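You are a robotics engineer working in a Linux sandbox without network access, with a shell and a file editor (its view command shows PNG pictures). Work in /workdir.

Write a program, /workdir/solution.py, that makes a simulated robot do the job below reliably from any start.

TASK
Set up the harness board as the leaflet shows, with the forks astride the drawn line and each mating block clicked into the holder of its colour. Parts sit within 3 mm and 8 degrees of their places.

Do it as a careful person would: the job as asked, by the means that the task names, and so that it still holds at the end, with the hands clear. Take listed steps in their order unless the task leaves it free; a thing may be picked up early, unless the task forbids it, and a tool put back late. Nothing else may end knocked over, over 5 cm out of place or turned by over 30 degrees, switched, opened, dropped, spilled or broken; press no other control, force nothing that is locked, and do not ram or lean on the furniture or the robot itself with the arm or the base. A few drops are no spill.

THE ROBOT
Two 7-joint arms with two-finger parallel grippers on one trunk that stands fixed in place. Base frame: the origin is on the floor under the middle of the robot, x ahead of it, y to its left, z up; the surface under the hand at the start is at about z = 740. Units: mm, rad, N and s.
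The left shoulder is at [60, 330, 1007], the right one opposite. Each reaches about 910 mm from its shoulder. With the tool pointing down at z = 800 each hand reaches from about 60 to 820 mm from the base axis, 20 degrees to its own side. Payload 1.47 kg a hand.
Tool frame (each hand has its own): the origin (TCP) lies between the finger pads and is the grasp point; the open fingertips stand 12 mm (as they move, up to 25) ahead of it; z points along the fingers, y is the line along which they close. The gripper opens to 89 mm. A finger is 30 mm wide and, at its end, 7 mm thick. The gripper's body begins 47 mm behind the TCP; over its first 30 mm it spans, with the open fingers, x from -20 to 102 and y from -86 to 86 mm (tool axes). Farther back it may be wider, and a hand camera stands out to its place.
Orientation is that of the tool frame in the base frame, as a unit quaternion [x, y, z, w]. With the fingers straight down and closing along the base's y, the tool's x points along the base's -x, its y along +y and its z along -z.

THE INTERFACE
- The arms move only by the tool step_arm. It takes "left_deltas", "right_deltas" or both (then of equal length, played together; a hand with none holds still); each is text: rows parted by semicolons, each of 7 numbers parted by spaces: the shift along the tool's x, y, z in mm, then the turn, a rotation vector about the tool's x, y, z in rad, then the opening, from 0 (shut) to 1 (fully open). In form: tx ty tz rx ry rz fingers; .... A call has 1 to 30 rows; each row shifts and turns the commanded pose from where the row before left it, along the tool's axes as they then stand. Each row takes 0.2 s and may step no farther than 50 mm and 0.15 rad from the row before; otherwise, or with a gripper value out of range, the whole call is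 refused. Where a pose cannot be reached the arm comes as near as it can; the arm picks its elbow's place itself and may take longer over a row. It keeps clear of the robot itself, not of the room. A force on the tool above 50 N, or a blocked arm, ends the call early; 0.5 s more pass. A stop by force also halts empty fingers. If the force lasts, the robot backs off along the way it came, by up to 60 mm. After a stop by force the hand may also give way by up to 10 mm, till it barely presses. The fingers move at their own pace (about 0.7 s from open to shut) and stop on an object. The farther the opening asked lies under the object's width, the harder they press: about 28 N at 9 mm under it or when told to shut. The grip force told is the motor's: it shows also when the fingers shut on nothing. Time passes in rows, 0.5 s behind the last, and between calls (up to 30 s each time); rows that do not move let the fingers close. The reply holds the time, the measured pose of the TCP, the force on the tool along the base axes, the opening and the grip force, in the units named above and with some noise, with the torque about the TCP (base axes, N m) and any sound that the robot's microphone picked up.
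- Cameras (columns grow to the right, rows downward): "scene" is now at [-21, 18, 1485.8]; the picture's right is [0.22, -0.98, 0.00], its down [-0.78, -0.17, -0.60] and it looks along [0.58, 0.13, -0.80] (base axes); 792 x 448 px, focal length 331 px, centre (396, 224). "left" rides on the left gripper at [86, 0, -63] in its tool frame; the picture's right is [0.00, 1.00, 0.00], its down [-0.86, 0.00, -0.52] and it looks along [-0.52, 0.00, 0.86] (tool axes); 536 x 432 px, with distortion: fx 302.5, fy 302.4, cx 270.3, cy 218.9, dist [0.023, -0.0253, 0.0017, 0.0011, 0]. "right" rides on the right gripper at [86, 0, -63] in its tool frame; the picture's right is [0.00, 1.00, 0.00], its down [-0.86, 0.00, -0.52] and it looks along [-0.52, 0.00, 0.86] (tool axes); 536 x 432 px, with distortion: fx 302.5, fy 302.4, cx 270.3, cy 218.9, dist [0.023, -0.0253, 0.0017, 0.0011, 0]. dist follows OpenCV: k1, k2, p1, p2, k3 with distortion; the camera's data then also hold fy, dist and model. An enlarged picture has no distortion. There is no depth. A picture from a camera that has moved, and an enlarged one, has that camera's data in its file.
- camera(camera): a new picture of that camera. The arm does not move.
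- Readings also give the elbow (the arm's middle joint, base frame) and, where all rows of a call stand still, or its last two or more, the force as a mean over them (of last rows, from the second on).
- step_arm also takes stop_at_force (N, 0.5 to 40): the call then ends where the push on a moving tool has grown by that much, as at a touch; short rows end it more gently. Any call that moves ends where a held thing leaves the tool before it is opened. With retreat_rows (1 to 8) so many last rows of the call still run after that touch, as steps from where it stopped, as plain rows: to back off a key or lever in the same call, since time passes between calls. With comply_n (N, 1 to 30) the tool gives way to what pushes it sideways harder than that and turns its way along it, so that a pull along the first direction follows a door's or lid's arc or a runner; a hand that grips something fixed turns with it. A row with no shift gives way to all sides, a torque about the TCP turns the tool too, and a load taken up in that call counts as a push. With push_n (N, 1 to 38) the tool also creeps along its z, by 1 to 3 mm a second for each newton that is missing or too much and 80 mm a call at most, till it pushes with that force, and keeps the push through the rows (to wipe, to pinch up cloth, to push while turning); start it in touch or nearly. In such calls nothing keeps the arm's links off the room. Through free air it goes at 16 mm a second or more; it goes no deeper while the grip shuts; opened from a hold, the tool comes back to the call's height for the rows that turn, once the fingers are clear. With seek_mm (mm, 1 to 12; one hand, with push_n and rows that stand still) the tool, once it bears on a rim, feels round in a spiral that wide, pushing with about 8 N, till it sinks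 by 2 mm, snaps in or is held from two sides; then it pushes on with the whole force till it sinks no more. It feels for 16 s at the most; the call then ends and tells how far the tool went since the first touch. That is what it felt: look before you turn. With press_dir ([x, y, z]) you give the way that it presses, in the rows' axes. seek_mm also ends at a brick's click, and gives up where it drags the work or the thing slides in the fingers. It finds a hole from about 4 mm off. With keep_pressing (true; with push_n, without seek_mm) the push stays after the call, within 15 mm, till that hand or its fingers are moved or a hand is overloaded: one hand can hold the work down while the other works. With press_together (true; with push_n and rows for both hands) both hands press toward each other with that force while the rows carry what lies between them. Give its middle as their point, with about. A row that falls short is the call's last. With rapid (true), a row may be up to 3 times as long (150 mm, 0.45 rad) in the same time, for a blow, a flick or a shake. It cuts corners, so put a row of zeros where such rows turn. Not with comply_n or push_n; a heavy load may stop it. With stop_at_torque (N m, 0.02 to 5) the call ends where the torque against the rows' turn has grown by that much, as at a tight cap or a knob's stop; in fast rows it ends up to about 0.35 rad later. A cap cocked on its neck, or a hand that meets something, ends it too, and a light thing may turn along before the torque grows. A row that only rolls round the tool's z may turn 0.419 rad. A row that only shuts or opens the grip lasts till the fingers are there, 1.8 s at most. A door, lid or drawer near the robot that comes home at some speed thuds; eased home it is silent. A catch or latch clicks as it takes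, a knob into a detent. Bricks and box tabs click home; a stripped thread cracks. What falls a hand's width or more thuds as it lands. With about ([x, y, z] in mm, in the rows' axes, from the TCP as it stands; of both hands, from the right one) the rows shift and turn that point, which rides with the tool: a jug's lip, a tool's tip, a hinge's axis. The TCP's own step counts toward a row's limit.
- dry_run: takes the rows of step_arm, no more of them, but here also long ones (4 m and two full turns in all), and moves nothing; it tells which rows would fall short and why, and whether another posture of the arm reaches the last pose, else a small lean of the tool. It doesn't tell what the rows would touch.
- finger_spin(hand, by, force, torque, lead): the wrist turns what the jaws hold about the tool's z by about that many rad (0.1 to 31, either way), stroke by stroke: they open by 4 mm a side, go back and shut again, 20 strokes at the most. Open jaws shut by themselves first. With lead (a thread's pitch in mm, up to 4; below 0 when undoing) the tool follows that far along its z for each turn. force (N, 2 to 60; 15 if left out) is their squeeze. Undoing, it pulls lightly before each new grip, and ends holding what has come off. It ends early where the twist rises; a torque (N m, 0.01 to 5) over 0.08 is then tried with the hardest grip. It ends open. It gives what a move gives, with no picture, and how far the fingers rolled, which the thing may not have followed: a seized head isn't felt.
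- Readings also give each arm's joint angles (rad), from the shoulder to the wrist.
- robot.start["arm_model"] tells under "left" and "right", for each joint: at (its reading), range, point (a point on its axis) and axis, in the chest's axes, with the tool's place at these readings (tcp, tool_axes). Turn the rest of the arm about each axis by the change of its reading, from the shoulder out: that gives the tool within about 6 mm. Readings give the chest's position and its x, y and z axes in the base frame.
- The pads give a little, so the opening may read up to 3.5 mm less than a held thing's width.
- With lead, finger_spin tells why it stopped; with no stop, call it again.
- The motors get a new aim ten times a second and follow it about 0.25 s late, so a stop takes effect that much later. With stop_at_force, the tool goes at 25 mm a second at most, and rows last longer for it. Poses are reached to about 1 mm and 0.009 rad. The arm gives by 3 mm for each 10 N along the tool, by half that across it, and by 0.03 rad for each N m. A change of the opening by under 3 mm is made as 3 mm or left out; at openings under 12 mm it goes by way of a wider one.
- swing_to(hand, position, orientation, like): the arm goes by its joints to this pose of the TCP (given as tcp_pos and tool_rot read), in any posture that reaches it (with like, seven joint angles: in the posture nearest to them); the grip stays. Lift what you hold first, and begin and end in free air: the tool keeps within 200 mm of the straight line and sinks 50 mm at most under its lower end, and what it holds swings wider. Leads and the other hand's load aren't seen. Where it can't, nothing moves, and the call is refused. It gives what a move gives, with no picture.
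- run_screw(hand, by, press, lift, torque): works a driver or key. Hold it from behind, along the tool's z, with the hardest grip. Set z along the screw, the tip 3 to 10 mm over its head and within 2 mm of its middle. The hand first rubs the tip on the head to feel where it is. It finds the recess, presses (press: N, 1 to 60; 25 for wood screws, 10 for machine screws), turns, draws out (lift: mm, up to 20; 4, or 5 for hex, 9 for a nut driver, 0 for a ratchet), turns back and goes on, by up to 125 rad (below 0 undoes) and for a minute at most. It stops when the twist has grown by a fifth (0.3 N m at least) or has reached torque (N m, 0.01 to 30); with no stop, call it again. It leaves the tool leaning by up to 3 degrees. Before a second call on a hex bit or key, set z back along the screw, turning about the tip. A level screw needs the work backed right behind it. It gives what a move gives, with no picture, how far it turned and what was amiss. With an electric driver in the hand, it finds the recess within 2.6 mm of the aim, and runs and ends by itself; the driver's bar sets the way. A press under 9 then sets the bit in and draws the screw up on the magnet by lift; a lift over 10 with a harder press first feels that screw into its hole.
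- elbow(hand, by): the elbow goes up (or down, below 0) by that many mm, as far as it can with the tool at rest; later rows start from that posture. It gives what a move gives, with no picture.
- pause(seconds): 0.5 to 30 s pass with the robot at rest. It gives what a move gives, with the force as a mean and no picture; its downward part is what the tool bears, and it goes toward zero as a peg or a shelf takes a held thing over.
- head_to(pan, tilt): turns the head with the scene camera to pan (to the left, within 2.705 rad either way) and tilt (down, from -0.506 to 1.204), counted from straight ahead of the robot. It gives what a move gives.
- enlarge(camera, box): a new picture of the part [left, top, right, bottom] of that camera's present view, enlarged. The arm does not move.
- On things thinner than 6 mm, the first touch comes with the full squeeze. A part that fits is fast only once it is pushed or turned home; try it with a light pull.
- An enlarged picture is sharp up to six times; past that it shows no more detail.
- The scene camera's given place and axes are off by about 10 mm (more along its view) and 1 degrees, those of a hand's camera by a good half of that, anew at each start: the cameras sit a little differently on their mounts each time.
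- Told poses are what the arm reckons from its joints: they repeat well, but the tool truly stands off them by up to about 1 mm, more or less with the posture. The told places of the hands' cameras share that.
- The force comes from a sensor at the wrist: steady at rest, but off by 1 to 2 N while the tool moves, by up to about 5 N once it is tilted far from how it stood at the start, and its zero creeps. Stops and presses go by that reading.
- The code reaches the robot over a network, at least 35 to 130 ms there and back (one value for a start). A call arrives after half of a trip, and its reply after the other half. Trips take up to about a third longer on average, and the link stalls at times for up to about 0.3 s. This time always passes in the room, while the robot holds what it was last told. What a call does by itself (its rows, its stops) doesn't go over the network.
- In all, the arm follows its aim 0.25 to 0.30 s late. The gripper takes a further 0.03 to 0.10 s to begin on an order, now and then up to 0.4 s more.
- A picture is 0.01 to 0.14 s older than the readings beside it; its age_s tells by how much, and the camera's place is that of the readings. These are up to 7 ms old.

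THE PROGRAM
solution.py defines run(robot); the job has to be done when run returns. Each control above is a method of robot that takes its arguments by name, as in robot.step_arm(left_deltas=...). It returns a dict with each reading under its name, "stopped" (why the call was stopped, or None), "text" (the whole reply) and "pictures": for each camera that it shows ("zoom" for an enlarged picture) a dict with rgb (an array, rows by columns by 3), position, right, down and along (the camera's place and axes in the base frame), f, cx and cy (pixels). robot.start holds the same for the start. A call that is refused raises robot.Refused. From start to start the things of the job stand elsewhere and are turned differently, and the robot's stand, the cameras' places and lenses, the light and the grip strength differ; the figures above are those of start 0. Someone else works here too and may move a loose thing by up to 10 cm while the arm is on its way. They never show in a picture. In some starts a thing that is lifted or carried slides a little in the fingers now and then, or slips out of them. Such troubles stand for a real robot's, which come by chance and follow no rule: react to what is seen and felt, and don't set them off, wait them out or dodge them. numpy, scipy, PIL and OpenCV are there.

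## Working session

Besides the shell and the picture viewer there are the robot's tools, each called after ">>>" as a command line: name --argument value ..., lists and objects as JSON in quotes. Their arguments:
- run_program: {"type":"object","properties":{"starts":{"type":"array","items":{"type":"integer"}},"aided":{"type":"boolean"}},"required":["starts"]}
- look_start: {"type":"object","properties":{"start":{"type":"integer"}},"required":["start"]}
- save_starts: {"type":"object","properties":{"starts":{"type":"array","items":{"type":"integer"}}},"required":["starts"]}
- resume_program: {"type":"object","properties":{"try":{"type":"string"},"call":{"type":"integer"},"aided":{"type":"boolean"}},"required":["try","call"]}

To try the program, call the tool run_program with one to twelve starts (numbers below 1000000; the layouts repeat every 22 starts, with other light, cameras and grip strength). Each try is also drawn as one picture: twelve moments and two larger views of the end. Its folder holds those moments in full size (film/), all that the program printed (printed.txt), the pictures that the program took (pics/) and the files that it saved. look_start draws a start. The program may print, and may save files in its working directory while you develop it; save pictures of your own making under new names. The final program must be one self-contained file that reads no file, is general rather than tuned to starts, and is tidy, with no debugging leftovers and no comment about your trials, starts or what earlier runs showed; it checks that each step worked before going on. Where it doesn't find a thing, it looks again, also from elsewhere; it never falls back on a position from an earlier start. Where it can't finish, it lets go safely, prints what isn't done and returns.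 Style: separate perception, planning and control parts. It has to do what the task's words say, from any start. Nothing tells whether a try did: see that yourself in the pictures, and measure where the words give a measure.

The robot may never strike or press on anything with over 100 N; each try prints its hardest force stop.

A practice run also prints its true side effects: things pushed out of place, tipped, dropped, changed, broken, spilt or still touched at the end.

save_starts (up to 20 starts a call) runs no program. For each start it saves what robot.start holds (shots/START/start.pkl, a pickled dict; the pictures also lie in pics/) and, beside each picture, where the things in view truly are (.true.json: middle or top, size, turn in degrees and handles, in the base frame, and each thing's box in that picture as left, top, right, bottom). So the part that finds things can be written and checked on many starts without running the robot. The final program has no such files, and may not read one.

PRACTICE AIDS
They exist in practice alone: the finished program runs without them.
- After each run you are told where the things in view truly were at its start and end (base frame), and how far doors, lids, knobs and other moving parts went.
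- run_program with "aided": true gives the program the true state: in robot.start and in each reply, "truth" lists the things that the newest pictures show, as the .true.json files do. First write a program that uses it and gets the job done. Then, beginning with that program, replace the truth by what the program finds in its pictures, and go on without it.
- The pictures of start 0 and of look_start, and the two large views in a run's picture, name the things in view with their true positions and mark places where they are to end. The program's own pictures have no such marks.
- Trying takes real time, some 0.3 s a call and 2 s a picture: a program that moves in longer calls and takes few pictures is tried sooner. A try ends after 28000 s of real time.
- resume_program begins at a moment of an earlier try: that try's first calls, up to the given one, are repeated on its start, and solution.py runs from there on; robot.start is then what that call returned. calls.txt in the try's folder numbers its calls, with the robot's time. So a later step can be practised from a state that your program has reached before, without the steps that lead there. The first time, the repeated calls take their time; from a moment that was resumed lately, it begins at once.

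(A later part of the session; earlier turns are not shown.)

View /workdir/dev/a.png

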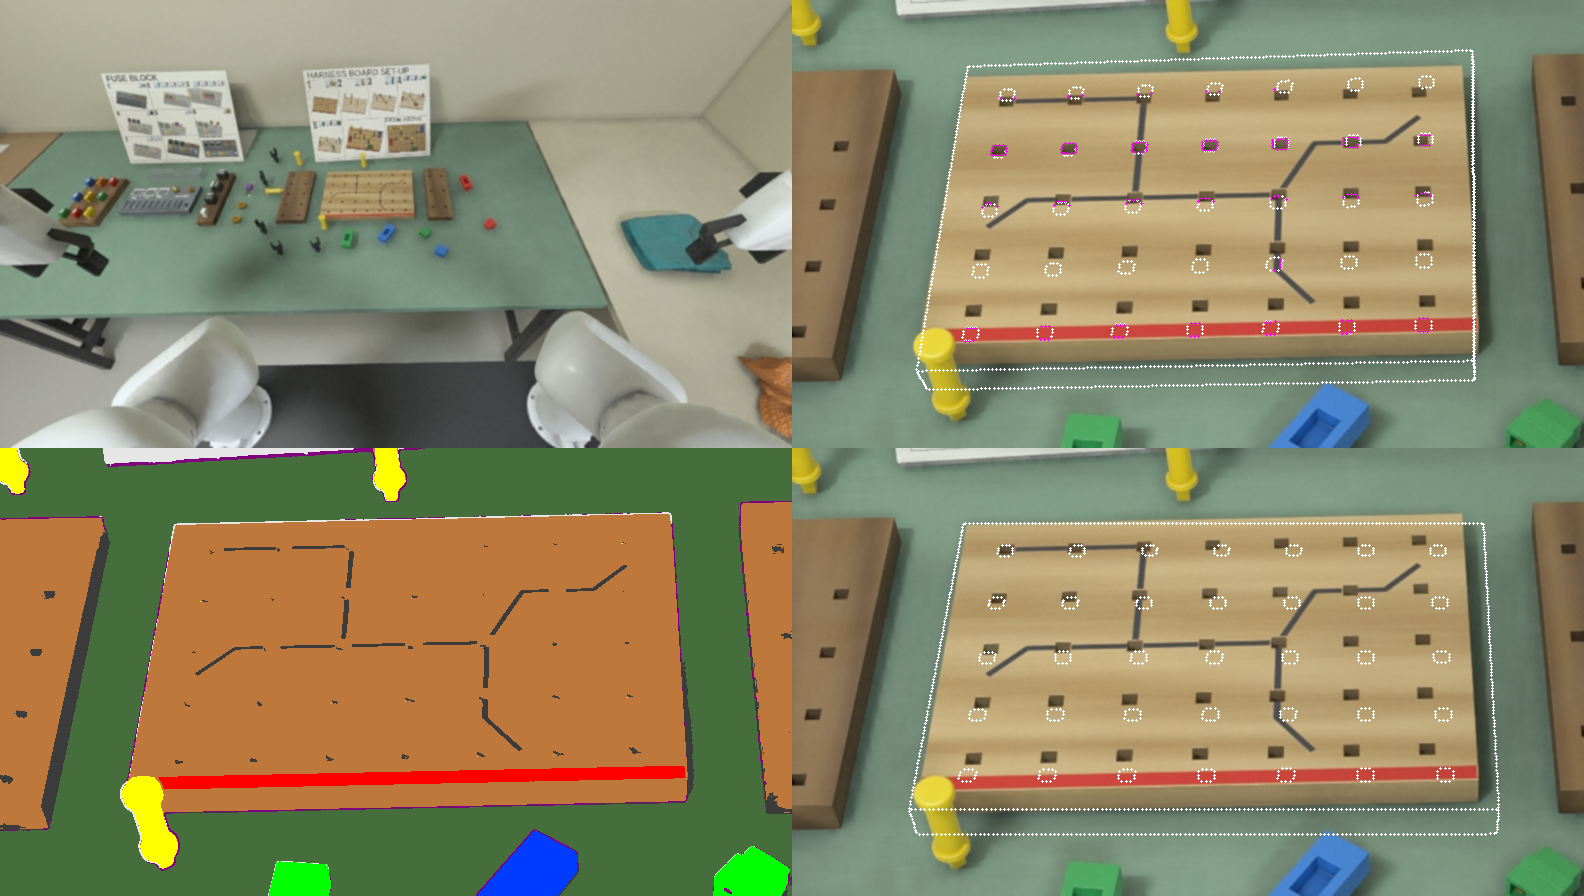

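```bash
cd /workdir; ls dev dev/src; wc -l dev/src/*.py; cat dev/build.sh; cat dev/src/00_head.py dev/src/10_models.py
```

```text
dev:
a.png
b.png
base.py
build.sh
cal1.py
cams0.pkl
dbg.py
e1.py
e2.py
e3.py
e4.py
e5.py
e6.py
ik0.py
kin0.py
l2.py
layouts.txt
lib.py
lm.py
m.py
m0.png
m1.png
m2.png
m3.png
mont.py
rec.py
rect.py
s0.py
src
t.py
t1.py
t2.py
t3.py
t4.py
t5.py
t6.py
t7.py
t8.py

dev/src:
00_head.py
10_models.py
15_kin.py
20_vision.py
22_board.py
26_map.py
40_space.py
60_control.py
  141 dev/src/00_head.py
  164 dev/src/10_models.py
   65 dev/src/15_kin.py
  284 dev/src/20_vision.py
   69 dev/src/22_board.py
   57 dev/src/26_map.py
  140 dev/src/40_space.py
  118 dev/src/60_control.py
 1038 total
#!/bin/bash
# usage: build.sh [extra files appended]; writes dev/lib.py always, solution.py with extras
cd /workdir
cat dev/src/*.py > dev/lib.py
if [ "$1" = "final" ]; then cp dev/lib.py solution.py; elif [ -n "$1" ]; then cat dev/lib.py "$@" > solution.py; fi
"""Set up the harness board: four posts, five forks, three holders, three mating blocks.

The file has these parts: geometry, models (parts, board, robot), perception,
planning, control and the job itself. Lengths are in mm and poses are 4x4
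matrices; angles are in degrees, joint angles in radians.
"""
from dataclasses import dataclass, field
from functools import lru_cache
from itertools import product

import cv2
import numpy as np
from scipy.optimize import least_squares
from scipy.spatial import ConvexHull
from scipy.spatial.transform import Rotation


# ======================================================================
# Geometry
# ======================================================================

def pose(rotation, position=(0, 0, 0)):
    matrix = np.eye(4)
    matrix[:3, :3] = rotation
    matrix[:3, 3] = position
    return matrix


def shift(x=0.0, y=0.0, z=0.0):
    return pose(np.eye(3), (x, y, z))


def turn(axis, degrees):
    return pose(Rotation.from_euler(axis, degrees, degrees=True).as_matrix())


def twist(vector):
    """Pose from a shift and a rotation vector in degrees."""
    return pose(Rotation.from_rotvec(vector[3:], degrees=True).as_matrix(), vector[:3])


def inverse(matrix):
    return np.linalg.inv(matrix)


def apply(matrix, points):
    """Points (n, 3) moved by a pose, or by each of an array of poses."""
    return points @ np.swapaxes(matrix[..., :3, :3], -1, -2) + matrix[..., None, :3, 3]


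def apart(a, b):
    """Distance and angle between two poses."""
    cosine = (np.trace(a[:3, :3].T @ b[:3, :3]) - 1) / 2
    return np.linalg.norm(a[:3, 3] - b[:3, 3]), np.degrees(np.arccos(np.clip(cosine, -1, 1)))


def unit(vectors):
    return vectors / (np.linalg.norm(vectors, axis=-1, keepdims=True) + 1e-12)


def box(x, y, z):
    """Corners of a box; a single number stands for a range about zero."""
    ranges = [r if isinstance(r, tuple) else (-r, r) for r in (x, y, z)]
    return np.array(list(product(*ranges)), float)


def bevelled(corners, size):
    """Corners of a box with all its edges cut back."""
    inward = np.sign(corners.mean(0) - corners) * size
    return np.vstack([corners + inward * (1 - axis) for axis in np.eye(3)])


def loft(*levels):
    """Corners of a convex solid from (half x, half y, z) rectangles."""
    return np.vstack([box(x, y, (z, z))[::2] for x, y, z in levels])


def lathe(*levels):
    """Corners of a convex round solid from (radius, z) circles."""
    angles = np.radians(np.arange(0, 360, 15))
    return np.vstack([np.c_[r * np.cos(angles), r * np.sin(angles), np.full(len(angles), z)]
                      for r, z in levels])


def along(start, end, spacing):
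    """Evenly spread points on a segment, its ends left out."""
    count = max(1, int(round(np.linalg.norm(end - start) / spacing)))
    return start + (np.arange(count)[:, None] + 0.5) / count * (end - start)


class Shape:
    """A union of convex pieces, with sample points on the edges that a camera can see.

    Openings are dark rectangles (x, y, z, half x, half y) in faces that look up.
    """

    def __init__(self, pieces, openings=(), spacing=1.5):
        self.pieces = pieces
        self.corners = np.vstack(pieces)
        self.middle = (self.corners.min(0) + self.corners.max(0)) / 2
        self.radius = np.linalg.norm(self.corners - self.middle, axis=1).max()
        hulls = [ConvexHull(piece) for piece in pieces]
        planes = [np.unique(hull.equations.round(5), axis=0) for hull in hulls]
        self.planes = np.array([np.resize(p, (max(map(len, planes)), 4)) for p in planes])
        edges = [edge for hull in hulls for edge in self._hull_edges(hull)]
        edges += [edge for opening in openings for edge in self._rim_edges(*opening)]
        samples = [along(edge[0], edge[1], spacing) for edge in edges]
        owner = np.repeat(np.arange(len(edges)), [len(s) for s in samples])
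        start, end, self.face_a, self.face_b, self.outward, self.rim = (
            np.array(column)[owner] for column in zip(*edges))
        self.points = np.vstack(samples)
        self.tangents = unit(end - start)
        self.lengths = np.linalg.norm(end - start, axis=1) / np.bincount(owner)[owner]
        self.sharp = (self.face_a * self.face_b).sum(1) < np.cos(np.radians(50))

    @staticmethod
    def _hull_edges(hull):
        for face, neighbours in enumerate(hull.neighbors):
            for corner, other in enumerate(neighbours):
                a, b = hull.equations[[face, other], :3]
                if other > face and a @ b < 0.9999:
                    start, end = hull.points[np.delete(hull.simplices[face], corner)]
                    yield start, end, a, b, unit(a + b), False

    @staticmethod
    def _rim_edges(x, y, z, half_x, half_y):
        up = np.array([0.0, 0.0, 1.0])
        for outward in np.array([[1.0, 0, 0], [-1, 0, 0], [0, 1, 0], [0, -1, 0]]):
            centre = (x, y, z) + outward * (half_x, half_y, 0)
            half = np.cross(up, outward) * (half_x - 0.8, half_y - 0.8, 0)
            yield centre - half, centre + half, up, up, outward, True

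    def first_hit(self, eye, targets):
        """Where the rays from eye meet the shape (1 is at the target, inf is a miss)."""
        height = self.planes[..., :3] @ eye + self.planes[..., 3]
        slope = np.einsum('pkc,nc->npk', self.planes[..., :3], targets - eye, optimize=True)
        slope[np.abs(slope) < 1e-9] = 1e-9
        crossing = -height / slope
        enter = np.where(slope < 0, crossing, -np.inf).max(2)
        leave = np.where(slope > 0, crossing, np.inf).min(2)
        return np.where(enter < leave, enter, np.inf).min(1)


# ======================================================================
# Models: the parts, the board, the leaflet's plan and the robot
# ======================================================================

TABLE_Z = 740.0
BOARD_Z = 760.0
PITCH = 40.0

UNSEEN, OTHER, TABLE, WOOD, RED, GREEN, BLUE, YELLOW, DARK, PALE, HAND = range(11)
COLOURS = {'red': RED, 'green': GREEN, 'blue': BLUE}


def peg(x=0.0):
    return loft((2.45, 2.45, 0), (3.82, 3.82, 2.2), (3.82, 3.82, 14)) + (x, 0, 0)


@dataclass(frozen=True, eq=False)
class Grip:
    """Two opposite faces that the pads may close on, in the part's frame."""
    azimuth: float      # of the closing line, from the part's x
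    width: float        # between the faces
    span: float         # of the whole part along the closing line
    half: float         # half the faces' breadth
    heights: tuple      # the faces' range of z


@dataclass(frozen=True, eq=False)
class Kind:
    """A kind of part. Its frame has the origin at the tip of its peg or plug and z up."""
    name: str
    shape: Shape
    grips: tuple
    rests: tuple        # rotations in which it can rest, the upright one first
    symmetry: int       # it fits again after this turn about z
    depth: float        # how far it sinks when it goes home
    round: bool = False


UPRIGHT, HEAD_DOWN = np.eye(4), turn('x', 180)

POST = Kind(
    'post',
    Shape([peg(), lathe((9.5, 14), (9.5, 18)), lathe((7, 18), (7, 55)),
           lathe((7, 55), (9.15, 57), (9.15, 60.8), (6, 61.8))]),
    tuple(Grip(azimuth, 20, 20, 6, (48, 61)) for azimuth in range(0, 180, 15)),
    (UPRIGHT, turn('x', 90), HEAD_DOWN), symmetry=90, depth=14, round=True)

FORK = Kind(
    'fork',
    Shape([peg()] + [bevelled(piece, 0.55) for piece in (
        box(8, 8, (14, 18)), box(6, 6, (16, 36)), box(13, 6, (34, 40)),
        box((-12.9, -9.1), 6, (38, 62)), box((9.1, 12.9), 6, (38, 62)))]),
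    (Grip(0, 26, 26, 6, (34, 62)), Grip(90, 12, 16, 13, (34, 62))),
    (UPRIGHT, turn('x', 92.6), turn('y', 76), HEAD_DOWN), symmetry=180, depth=14)

HOLDER = Kind(
    'holder',
    Shape([peg(-20), peg(20), box(27.9, 12.9, (14, 29.9))], [(0, 0, 29.9, 12.35, 7.3)]),
    (Grip(0, 56, 56, 13, (14, 30)), Grip(90, 26, 26, 16, (14, 30))),
    (UPRIGHT, turn('x', 90), turn('x', 53), turn('y', 90), HEAD_DOWN), symmetry=180, depth=14)

BLOCK = Kind(
    'block',
    Shape([loft((10.8, 5.8, 0), (12, 7, 1.8), (12, 7, 11)), box(13.8, 8.85, (10.9, 29.9))],
          [(x, 0, 29.9, 5, 5.5) for x in (-6.5, 6.5)]),
    (Grip(0, 28, 28, 9, (11, 30)), Grip(90, 18, 18, 14, (11, 30))),
    (UPRIGHT, turn('x', 90), turn('y', 90), HEAD_DOWN), symmetry=180, depth=11)


def hole(column, row):
    """Place in the board's frame, whose origin is in the middle of the top face.

    Columns count from the left and rows from the back, with the red stripe in front.
    """
    return shift((column - 3) * PITCH, (2 - row) * PITCH)


BOARD_HALF = (146.0, 102.0)
STRIPE_WIDTH = 8.0
BOARD = Shape([box(*BOARD_HALF, (-20, 0))],
              [(*hole(c, r)[:3, 3], 4.0, 4.0) for c in range(7) for r in range(5)], spacing=2.2)


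@dataclass(frozen=True, eq=False)
class Seat:
    """Where the leaflet wants a part: its pose in the board's frame."""
    kind: Kind
    colour: int
    pose: np.ndarray
    name: str


def leaflet_steps():
    """The leaflet's steps in their order, each a list of seats."""
    def seat(kind, colour, column, row, yaw, top=0, name=''):
        where = hole(column, row) @ shift(z=top - kind.depth) @ turn('z', yaw)
        return Seat(kind, colour, where, f'{name} {kind.name} at column {column}, row {row}'.strip())

    posts = [(0, 0, 0), (2, 0, 0), (2, 2, 0), (4, 2, 0)]
    forks = [(2, 1, 0), (4, 3, 0), (1, 2, 90), (3, 2, 90), (5, 1, 90)]
    holders = {'red': (0, 2.5, 90), 'blue': (6, 0.5, 90), 'green': (4.5, 4, 0)}
    return [[seat(POST, YELLOW, *place) for place in posts],
            [seat(FORK, DARK, *place) for place in forks],
            [seat(HOLDER, COLOURS[name], *place, 0, name) for name, place in holders.items()],
            [seat(BLOCK, COLOURS[name], *place, 16, name) for name, place in holders.items()]]


SIDES = ('left', 'right')
SIGN = {'left': 1, 'right': -1}
FULL_OPENING = 89.0
POINTING_DOWN = turn('y', 180)


def tool_pose(position, heading=0.0, tilt=0.0):
    """Tool pointing down with its camera looking toward heading; tilt lifts the camera."""
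    return shift(*position) @ turn('z', heading) @ POINTING_DOWN @ turn('y', tilt)


def fingertip(width):
    """How far the fingertips stand ahead of the tool point at this opening."""
    return np.sqrt(55 ** 2 - (width / 2 - 9) ** 2) - 29.7


def finger_pieces(width):
    """Boxes around the fingers and their links, in the tool frame."""
    tip, inner = fingertip(width), width / 2
    knuckle = min(inner + 53, 86)
    one = [box(16, (inner, inner + 7), (tip - 38, tip)),
           box(8, (inner, inner + 12), (tip - 38, tip - 10)),
           box(12, (inner, inner + 19), (tip - 50, tip - 38)),
           np.vstack([box(16, (inner, inner + 33), (tip - 50, tip - 50))[::2],
                      box(18, (inner, knuckle), (tip - 72, tip - 72))[::2]])]
    return one + [piece * (1, -1, 1) for piece in one]


def housing_pieces(width):
    """Boxes around the gripper's body, its camera and the wrist, in the tool frame."""
    return [box(20, min(width / 2 + 53, 86), (-85, fingertip(width) - 72)),
            np.vstack([box((-23, 33), 50, (-47, -47))[::2], box((-36, 38), 55, (-85, -85))[::2]]),
            box((-38, 40), 55, (-150, -85)),
            box(44, 44, (-290, -150)),
            box((-57, -30), 16, (-120, -80)),
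            box((30, 116), 16, (-98, -57))]


def surface_points(piece, spacing):
    """Points on the faces of a box given as eight corners in the order of box()."""
    corners = piece.reshape(2, 2, 2, 3)
    steps = []
    for axis in range(3):
        length = np.linalg.norm(np.diff(corners, axis=axis), axis=-1).max()
        steps.append(np.linspace(0, 1, int(np.ceil(length / spacing)) + 1))
    grid = np.array(list(product(*steps)))
    grid = grid[((grid == 0) | (grid == 1)).any(1)]
    u, v, w = (np.c_[1 - column, column] for column in grid.T)
    return np.einsum('ni,nj,nk,ijkc->nc', u, v, w, corners)


@lru_cache(maxsize=None)
def gripper_points(width):
    return np.vstack([surface_points(piece, 8) for piece in finger_pieces(width)]
                     + [surface_points(piece, 18) for piece in housing_pieces(width)])
```

```bash
cd /workdir; cat dev/src/15_kin.py dev/src/20_vision.py
```

```text
SHOULDER = {side: np.array([60.0, 330.0 * SIGN[side], 1007.0]) for side in SIDES}
MIRROR = {'left': np.array([-1, 1, -1, 1, -1, 1, -1]), 'right': np.ones(7)}
JOINT_LOW = np.array([-3.054, -2.024, -3.054, -0.052, -3.054, -1.658, -3.054])
JOINT_HIGH = np.array([3.054, 2.059, 3.054, 3.159, 3.054, 3.106, 3.054])
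UPPER_ARM = np.array([52.5, 0, 293.0])
FOREARM = np.array([-77.5, 0, 342.5])
WRIST_TO_TOOL = np.array([-76.0, 0, 246.8])


def forward(side, joints):
    """Tool poses, elbows and wrists for an array of joint angles."""
    q = np.atleast_2d(joints) * MIRROR[side]
    upper = Rotation.from_euler('ZYZ', q[:, :3])
    fore = upper * Rotation.from_euler('Y', q[:, 3:4])
    hand = fore * Rotation.from_euler('ZY', q[:, 4:6])
    elbow = SHOULDER[side] + upper.apply(UPPER_ARM)
    wrist = elbow + fore.apply(FOREARM)
    tools = np.tile(np.eye(4), (len(q), 1, 1))
    tools[:, :3, :3] = (hand * Rotation.from_euler('Z', q[:, 6:] + np.pi)).as_matrix()
    tools[:, :3, 3] = wrist + hand.apply(WRIST_TO_TOOL)
    return tools, elbow, wrist


def solve_arm(side, tools, spins):
    """Joint angles (tools, postures, 7) for given angles of the last joint; NaN where none.

    Also returns the cosine of the elbow's swivel away from straight up.
    """
    def dot(a, b):
        return np.einsum('...c,...c->...', a, b)

    x, y, z, position = (tools[:, None, :3, column] for column in range(4))
    spins = np.tile(spins, 2)
    branch = np.repeat([1.0, -1.0], len(spins) // 2)
    cos, sin = np.cos(spins)[:, None], np.sin(spins)[:, None]
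    hand_x, hand_y = sin * y - cos * x, -sin * x - cos * y
    wrist = position - SHOULDER[side] - WRIST_TO_TOOL[0] * hand_x - WRIST_TO_TOOL[2] * z
    upper, fore = np.linalg.norm(UPPER_ARM), np.linalg.norm(FOREARM)
    straight = np.arctan2(*UPPER_ARM[::2]) - np.arctan2(*FOREARM[::2])
    with np.errstate(invalid='ignore', divide='ignore'):
        q4 = straight + np.arccos((dot(wrist, wrist) - upper ** 2 - fore ** 2) / (2 * upper * fore))
        lead = np.arctan2(UPPER_ARM[0] + FOREARM[0] * np.cos(q4) + FOREARM[2] * np.sin(q4),
                          UPPER_ARM[2] - FOREARM[0] * np.sin(q4) + FOREARM[2] * np.cos(q4))
        line = unit(wrist)
        share = dot(line, hand_y)
        across = unit(hand_y - share[..., None] * line)
        k = -share / np.tan(q4 - lead) / np.sqrt(1 - share ** 2)
        down = k[..., None] * across + (branch * np.sqrt(1 - k ** 2))[..., None] * np.cross(line, across)
    hinge = np.cross(line, down)
    upper_x = np.cos(lead)[..., None] * down + np.sin(lead)[..., None] * line
    upper_z = np.cos(lead)[..., None] * line - np.sin(lead)[..., None] * down
    fore_x = np.cos(q4)[..., None] * upper_x - np.sin(q4)[..., None] * upper_z
    fore_z = np.sin(q4)[..., None] * upper_x + np.cos(q4)[..., None] * upper_z
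    flip = np.sign(-upper_x[..., 2])
    joints = np.stack([
        np.arctan2(flip * upper_z[..., 1], flip * upper_z[..., 0]),
        flip * np.arccos(np.clip(upper_z[..., 2], -1, 1)),
        np.arctan2(flip * hinge[..., 2], -flip * upper_x[..., 2]),
        q4,
        np.arctan2(-dot(fore_x, hand_y), dot(hinge, hand_y)),
        np.arctan2(-dot(fore_z, hand_x), dot(fore_z, z)),
        np.broadcast_to(spins, q4.shape)], -1)
    return joints * MIRROR[side], -down[..., 2] / np.sqrt(1 - line[..., 2] ** 2)


# ======================================================================
# Perception: pictures, colour classes and model fitting
# ======================================================================

@dataclass(eq=False)
class Camera:
    """One camera: its mount on the tool, that mount's error and the table's colour in it."""
    name: str
    mount: np.ndarray = None
    correction: np.ndarray = field(default_factory=lambda: np.eye(4))
    table_colour: np.ndarray = None


def commonest_green(log_colours):
    """The most frequent greenish colour, which is that of the table."""
    tints = log_colours[:, ::2] - log_colours[:, 1:2]
    greenish = (tints.mean(1) < -0.1) & (log_colours[:, 1] > 4)
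    counts, reds, blues = np.histogram2d(*tints[greenish].T, bins=50, range=[(-1.2, 0.3)] * 2)
    red, blue = np.unravel_index(cv2.blur(counts, (3, 3)).argmax(), counts.shape)
    alike = greenish & (np.abs(tints - (reds[red], blues[blue])) < 0.08).all(1)
    return np.median(log_colours[alike], axis=0)


class View:
    """One picture, free of distortion, with its pixels sorted into colour classes."""

    def __init__(self, camera, picture, tool=None, width=None):
        self.camera, self.tool, self.width = camera, tool, width
        f, cx, cy = picture['f'], picture['cx'], picture['cy']
        self.f = f
        self.matrix = np.array([[f, 0, cx - 0.5], [0, f, cy - 0.5], [0, 0, 1]])
        axes = np.array([picture['right'], picture['down'], picture['along']]).T
        self.told = pose(Rotation.from_matrix(axes).as_matrix(), picture['position'])
        if tool is not None:
            if camera.mount is None:
                camera.mount = inverse(tool) @ self.told
            self.told = tool @ camera.mount
        rgb = np.ascontiguousarray(picture['rgb'])
        seen = np.full(rgb.shape[:2], 255, np.uint8)
        if 'dist' in picture:
            rgb, seen = (cv2.undistort(image, self.matrix, np.array(picture['dist'], float))
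                         for image in (rgb, seen))
        self.image = cv2.GaussianBlur(rgb.astype(np.float32), (0, 0), 0.8)
        self.classes = np.where(seen == 255, self._classify(), np.uint8(UNSEEN))
        self.labels = self.classes
        self.mark_fingers()

    @property
    def pose(self):
        return self.told @ self.camera.correction

    @property
    def eye(self):
        return self.pose[:3, 3]

    def _classify(self):
        log = np.log(self.image + 4)
        if self.camera.table_colour is None:
            self.camera.table_colour = commonest_green(log.reshape(-1, 3))
        log = log - self.camera.table_colour
        red, blue = log[..., 0] - log[..., 1], log[..., 2] - log[..., 1]
        table_tint = (red > -0.28) & (red < 0.09) & (np.abs(blue) < 0.16)
        wood_tint = (red > 0.27) & (red < 0.85) & (blue < 0.02) & (blue > -0.62)
        ground = np.r_[log[..., 1][table_tint], log[..., 1][wood_tint] - 0.1, 0]
        light = log[..., 1] - np.clip(np.percentile(ground, 65), -0.5, 0.5)
        classes = [
            (RED, (red > 0.85) & (blue > -0.4 * red + 0.1)),
            (GREEN, (red < -0.28) & (blue < 0.05)),
            (BLUE, (blue > 0.45) & (red < 0.1)),
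            (YELLOW, (blue < -0.62) & (red > 0.1) & (red < 0.6) & (light > -1.4)),
            (DARK, (light < -1.0) & (red < 0.5)),
            (TABLE, table_tint),
            (DARK, (light < -0.55) & (red < 0.45) & (blue > -0.08)),
            (WOOD, (red > 0.27) & (blue < 0.02)),
            (PALE, light > -0.1)]
        return np.select([mask for _, mask in classes], [label for label, _ in classes], OTHER).astype(np.uint8)

    def mark_fingers(self):
        """Label the pixels of the hand's own fingers."""
        if self.tool is None:
            return
        grown = [p + 1.2 * np.sign(p - p.mean(0)) for p in finger_pieces(self.width)]
        fingers = self.silhouette(grown, self.tool)
        coloured = (self.classes >= RED) & (self.classes <= YELLOW)
        self.labels = np.where(fingers & ~coloured, np.uint8(HAND), self.classes)

    def project(self, points, where=np.eye(4)):
        """Pixels and depths of points given in the frame of pose where."""
        local = apply(inverse(self.pose) @ where, points)
        depth = np.maximum(local[:, 2], 1.0)
        return local[:, :2] / depth[:, None] * self.f + self.matrix[:2, 2], depth

    def contains(self, pixels, margin=0):
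        height, width = self.labels.shape
        return ((pixels >= margin) & (pixels <= (width - 1 - margin, height - 1 - margin))).all(-1)

    def labels_at(self, pixels):
        inside = self.contains(pixels)
        column, row = np.moveaxis(np.rint(pixels * inside[..., None]).astype(int), -1, 0)
        return np.where(inside, self.labels[row, column], UNSEEN)

    def silhouette(self, pieces, where):
        return fill_hulls(self.labels.shape, [self.project(piece, where)[0] for piece in pieces]) > 0

    def on_plane(self, image, grid, z):
        """An image of this view laid onto a level plane, as the cells of a grid."""
        plane = np.array([[0, grid.cell, grid.origin[0]], [grid.cell, 0, grid.origin[1]],
                          [0, 0, z], [0, 0, 1]])
        homography = self.matrix @ (inverse(self.pose) @ plane)[:3]
        blend = cv2.INTER_NEAREST if image.dtype == np.uint8 else cv2.INTER_LINEAR
        flat = cv2.warpPerspective(image, homography, grid.size[::-1],
                                   flags=blend | cv2.WARP_INVERSE_MAP)
        rows, columns = np.ogrid[:grid.size[0], :grid.size[1]]
        flat[homography[2, 0] * columns + homography[2, 1] * rows + homography[2, 2] <= 0] = 0
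        return flat


class Grid:
    """Square cells over a level area; rows run along x and columns along y."""

    def __init__(self, low, high, cell):
        self.origin, self.cell = np.array(low, float), cell
        self.size = tuple(int(n) + 1 for n in (np.array(high) - low) / cell)

    def pixels(self, points):
        return (points[..., :2] - self.origin)[..., ::-1] / self.cell

    def place(self, row, column):
        return self.origin + self.cell * np.stack([row, column], -1)

    def index(self, points):
        cells = np.rint((points[..., :2] - self.origin) / self.cell).astype(np.int32)
        return np.clip(cells[..., 0], 0, self.size[0] - 1), np.clip(cells[..., 1], 0, self.size[1] - 1)


def fill_hulls(size, point_sets):
    mask = np.zeros(size, np.uint8)
    for pixels in point_sets:
        corners = np.rint(np.clip(pixels, -4000, 4000) * 16).astype(np.int32)
        cv2.fillConvexPoly(mask, cv2.convexHull(corners), 1, shift=4)
    return mask


@dataclass
class Edges:
    """Model edge points and where a view shows them, measured across each edge."""
    view: View
    points: np.ndarray
    normals: np.ndarray
    found: np.ndarray       # pixel position along the normal
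    scale: np.ndarray       # pixels per mm
    lengths: np.ndarray
    outline: np.ndarray     # which of them lie against the background
    expected: float         # length of outline that the view should show

    def misses(self, where):
        """How far, in mm, the shown edges lie from the model's at this pose."""
        pixels, _ = self.view.project(self.points, where)
        return (self.found - (pixels * self.normals).sum(1)) / self.scale

    def near(self, where, limit):
        good = np.abs(self.misses(where)) < limit
        return Edges(self.view, self.points[good], self.normals[good], self.found[good],
                     self.scale[good], self.lengths[good], self.outline[good], self.expected)


def find_edges(shape, colour, view, where, reach, blind=None):
    """Search the picture for the visible edges of a shape, up to reach mm to either side."""
    eye = apply(inverse(where), view.eye[None])[0]
    sight = eye - shape.points
    front_a, front_b = (shape.face_a * sight).sum(1) > 0, (shape.face_b * sight).sum(1) > 0
    chosen = (front_a != front_b) | (front_a & front_b & (shape.sharp | shape.rim))
    pixels, depth = view.project(shape.points, where)
    chosen &= view.contains(pixels, 3) & (np.abs((shape.tangents * unit(sight)).sum(1)) < 0.97)
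    if shape is BOARD:
        chosen &= shape.rim
    index = np.flatnonzero(chosen)
    points, sight = shape.points[index], sight[index]
    across = unit(np.cross(shape.tangents[index], sight))
    across *= np.sign((across * shape.outward[index]).sum(1, keepdims=True))
    hit = shape.first_hit(eye, points + 0.3 * across)
    keep = (hit > 1 - 1.0 / depth[index]) | shape.rim[index]
    if blind is not None:
        column, row = np.rint(pixels[index]).astype(int).T
        keep &= ~blind[row, column]
    keep &= ~np.isin(view.labels_at(pixels[index]), (UNSEEN, HAND))
    index, points, across = index[keep], points[keep], across[keep]
    rim = shape.rim[index]
    outline = np.isinf(hit[keep]) & ~rim
    pixels, scale = pixels[index], view.f / depth[index]
    tangents = unit(view.project(points + 0.1 * shape.tangents[index], where)[0] - pixels)
    normals = np.c_[-tangents[:, 1], tangents[:, 0]]
    outside = view.project(points + 0.1 * across, where)[0] - pixels
    normals *= np.sign((normals * outside).sum(1, keepdims=True))
    offsets, good = strongest_steps(view, colour, pixels, normals, np.maximum(reach * scale, 2.5),
                                    outline, rim)
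    counted = rim if shape is BOARD else outline
    lengths = shape.lengths[index]
    return Edges(view, points[good], normals[good], ((pixels * normals).sum(1) + offsets)[good],
                 scale[good], lengths[good], counted[good], lengths[counted].sum())


# For each colour, the mix of log red, green and blue that sets it off from its surroundings.
TRAITS = {RED: (1, -1, 0), GREEN: (-0.8, 1, -0.2), BLUE: (-0.5, -0.5, 1), YELLOW: (0.3, 0.7, -1),
          DARK: (-0.3, -0.4, -0.3), WOOD: (1, -1, 0)}


def strongest_steps(view, colour, pixels, normals, reach, outline, rim):
    """Offset of the likeliest step in the picture along each normal, and whether there is one."""
    if not len(pixels):
        return np.zeros(0), np.zeros(0, bool)
    half = 12
    step = reach / half
    offsets = np.arange(-half - 1, half + 2) * step[:, None]
    line = pixels[:, None] + offsets[..., None] * normals[:, None]
    gap = np.maximum(step, 1.0)[:, None, None] * normals[:, None]
    inner, outer = (cv2.remap(view.image, spot.astype(np.float32), None, cv2.INTER_LINEAR,
                              borderMode=cv2.BORDER_REPLICATE) for spot in (line - gap, line + gap))
    change = np.linalg.norm(outer - inner, axis=2)
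    contrast = change / (np.linalg.norm(outer + inner, axis=2) / 2 + 25)
    margin = (np.maximum(step, 1.0) + 1.5)[:, None, None] * normals[:, None]
    within, beyond = view.labels_at(line - margin), view.labels_at(line + margin)
    fading = np.log((inner + 4) / (outer + 4)) @ TRAITS[colour] > 0.1
    starts, goes_on = within == colour, beyond == colour
    plausible = np.select(
        [rim[:, None], outline[:, None]],
        [goes_on & (outer.sum(2) > inner.sum(2)),
         (beyond != UNSEEN) * np.select([starts & ~goes_on, fading, starts & (colour != DARK)], [1, 0.4, 0.25], 0)],
        starts & goes_on)
    peak = (change[:, 1:-1] >= change[:, :-2]) & (change[:, 1:-1] >= change[:, 2:])
    score = (contrast * plausible)[:, 1:-1] * peak
    score *= (contrast[:, 1:-1] > 0.06) * np.exp(-0.7 * np.linspace(-1, 1, 2 * half + 1) ** 2)
    rows, best = np.arange(len(pixels)), score.argmax(1) + 1
    before, top, after = (change[rows, best + k] for k in (-1, 0, 1))
    fine = 0.5 * (before - after) / np.minimum(before - 2 * top + after, -1e-6)
    return offsets[rows, best] + np.clip(fine, -0.5, 0.5) * step, score.max(1) > 0


@dataclass
class Fit:
    pose: np.ndarray
    support: float      # share of the expected outline that the pictures bear out
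    seen: float         # length of that outline
    edges: list


def fit_shape(shape, colour, views, start, doubt, frame=None, reach=3.0, noise=0.15, blind=None):
    """Move a shape until its edges lie on those in the views.

    Doubt holds the standard deviations of the start, as three shifts and three
    turns in the given frame (by default level, at the shape's middle).
    """
    if frame is None:
        frame = shift(*apply(start, shape.middle[None])[0])
    doubt = np.array(doubt, float)
    into, local = frame, inverse(frame) @ start
    motion = np.zeros(6)
    final = max(0.6, 2.5 * noise)
    for span in np.r_[np.geomspace(max(reach, final), final, 5), final]:
        where = into @ twist(motion) @ local
        edges = [find_edges(shape, colour, view, where, span, blind) for view in views]
        sigma = np.concatenate([np.hypot(noise, 0.4 / e.scale) for e in edges])
        weight = np.concatenate([e.lengths * np.where(e.outline, 1, 0.4) for e in edges]) / 5 / sigma ** 2
        misses = stacked_misses(edges, where)
        slopes = np.array([(misses - stacked_misses(edges, into @ twist(motion + d) @ local)) / 0.01
                           for d in 0.01 * np.eye(6)]).T
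        step = np.zeros(6)
        for tolerance in (1.0, 0.5, 0.3, 0.2):
            left = (misses - slopes @ step) / np.maximum(span * tolerance, sigma)
            weighted = slopes.T * (weight / (1 + left ** 2) ** 2)
            step = np.linalg.solve(weighted @ slopes + np.diag(doubt ** -2),
                                   weighted @ misses - motion / doubt ** 2)
        motion += step
    where = into @ twist(motion) @ local
    borne = sum(e.lengths[e.outline & (np.abs(e.misses(where)) < np.maximum(final, 1.5 / e.scale))].sum()
                for e in edges)
    seen = sum(e.expected for e in edges)
    return Fit(where, borne / max(seen, 1e-6), seen, edges)


def stacked_misses(edges, where):
    return np.concatenate([e.misses(where) for e in edges])
```

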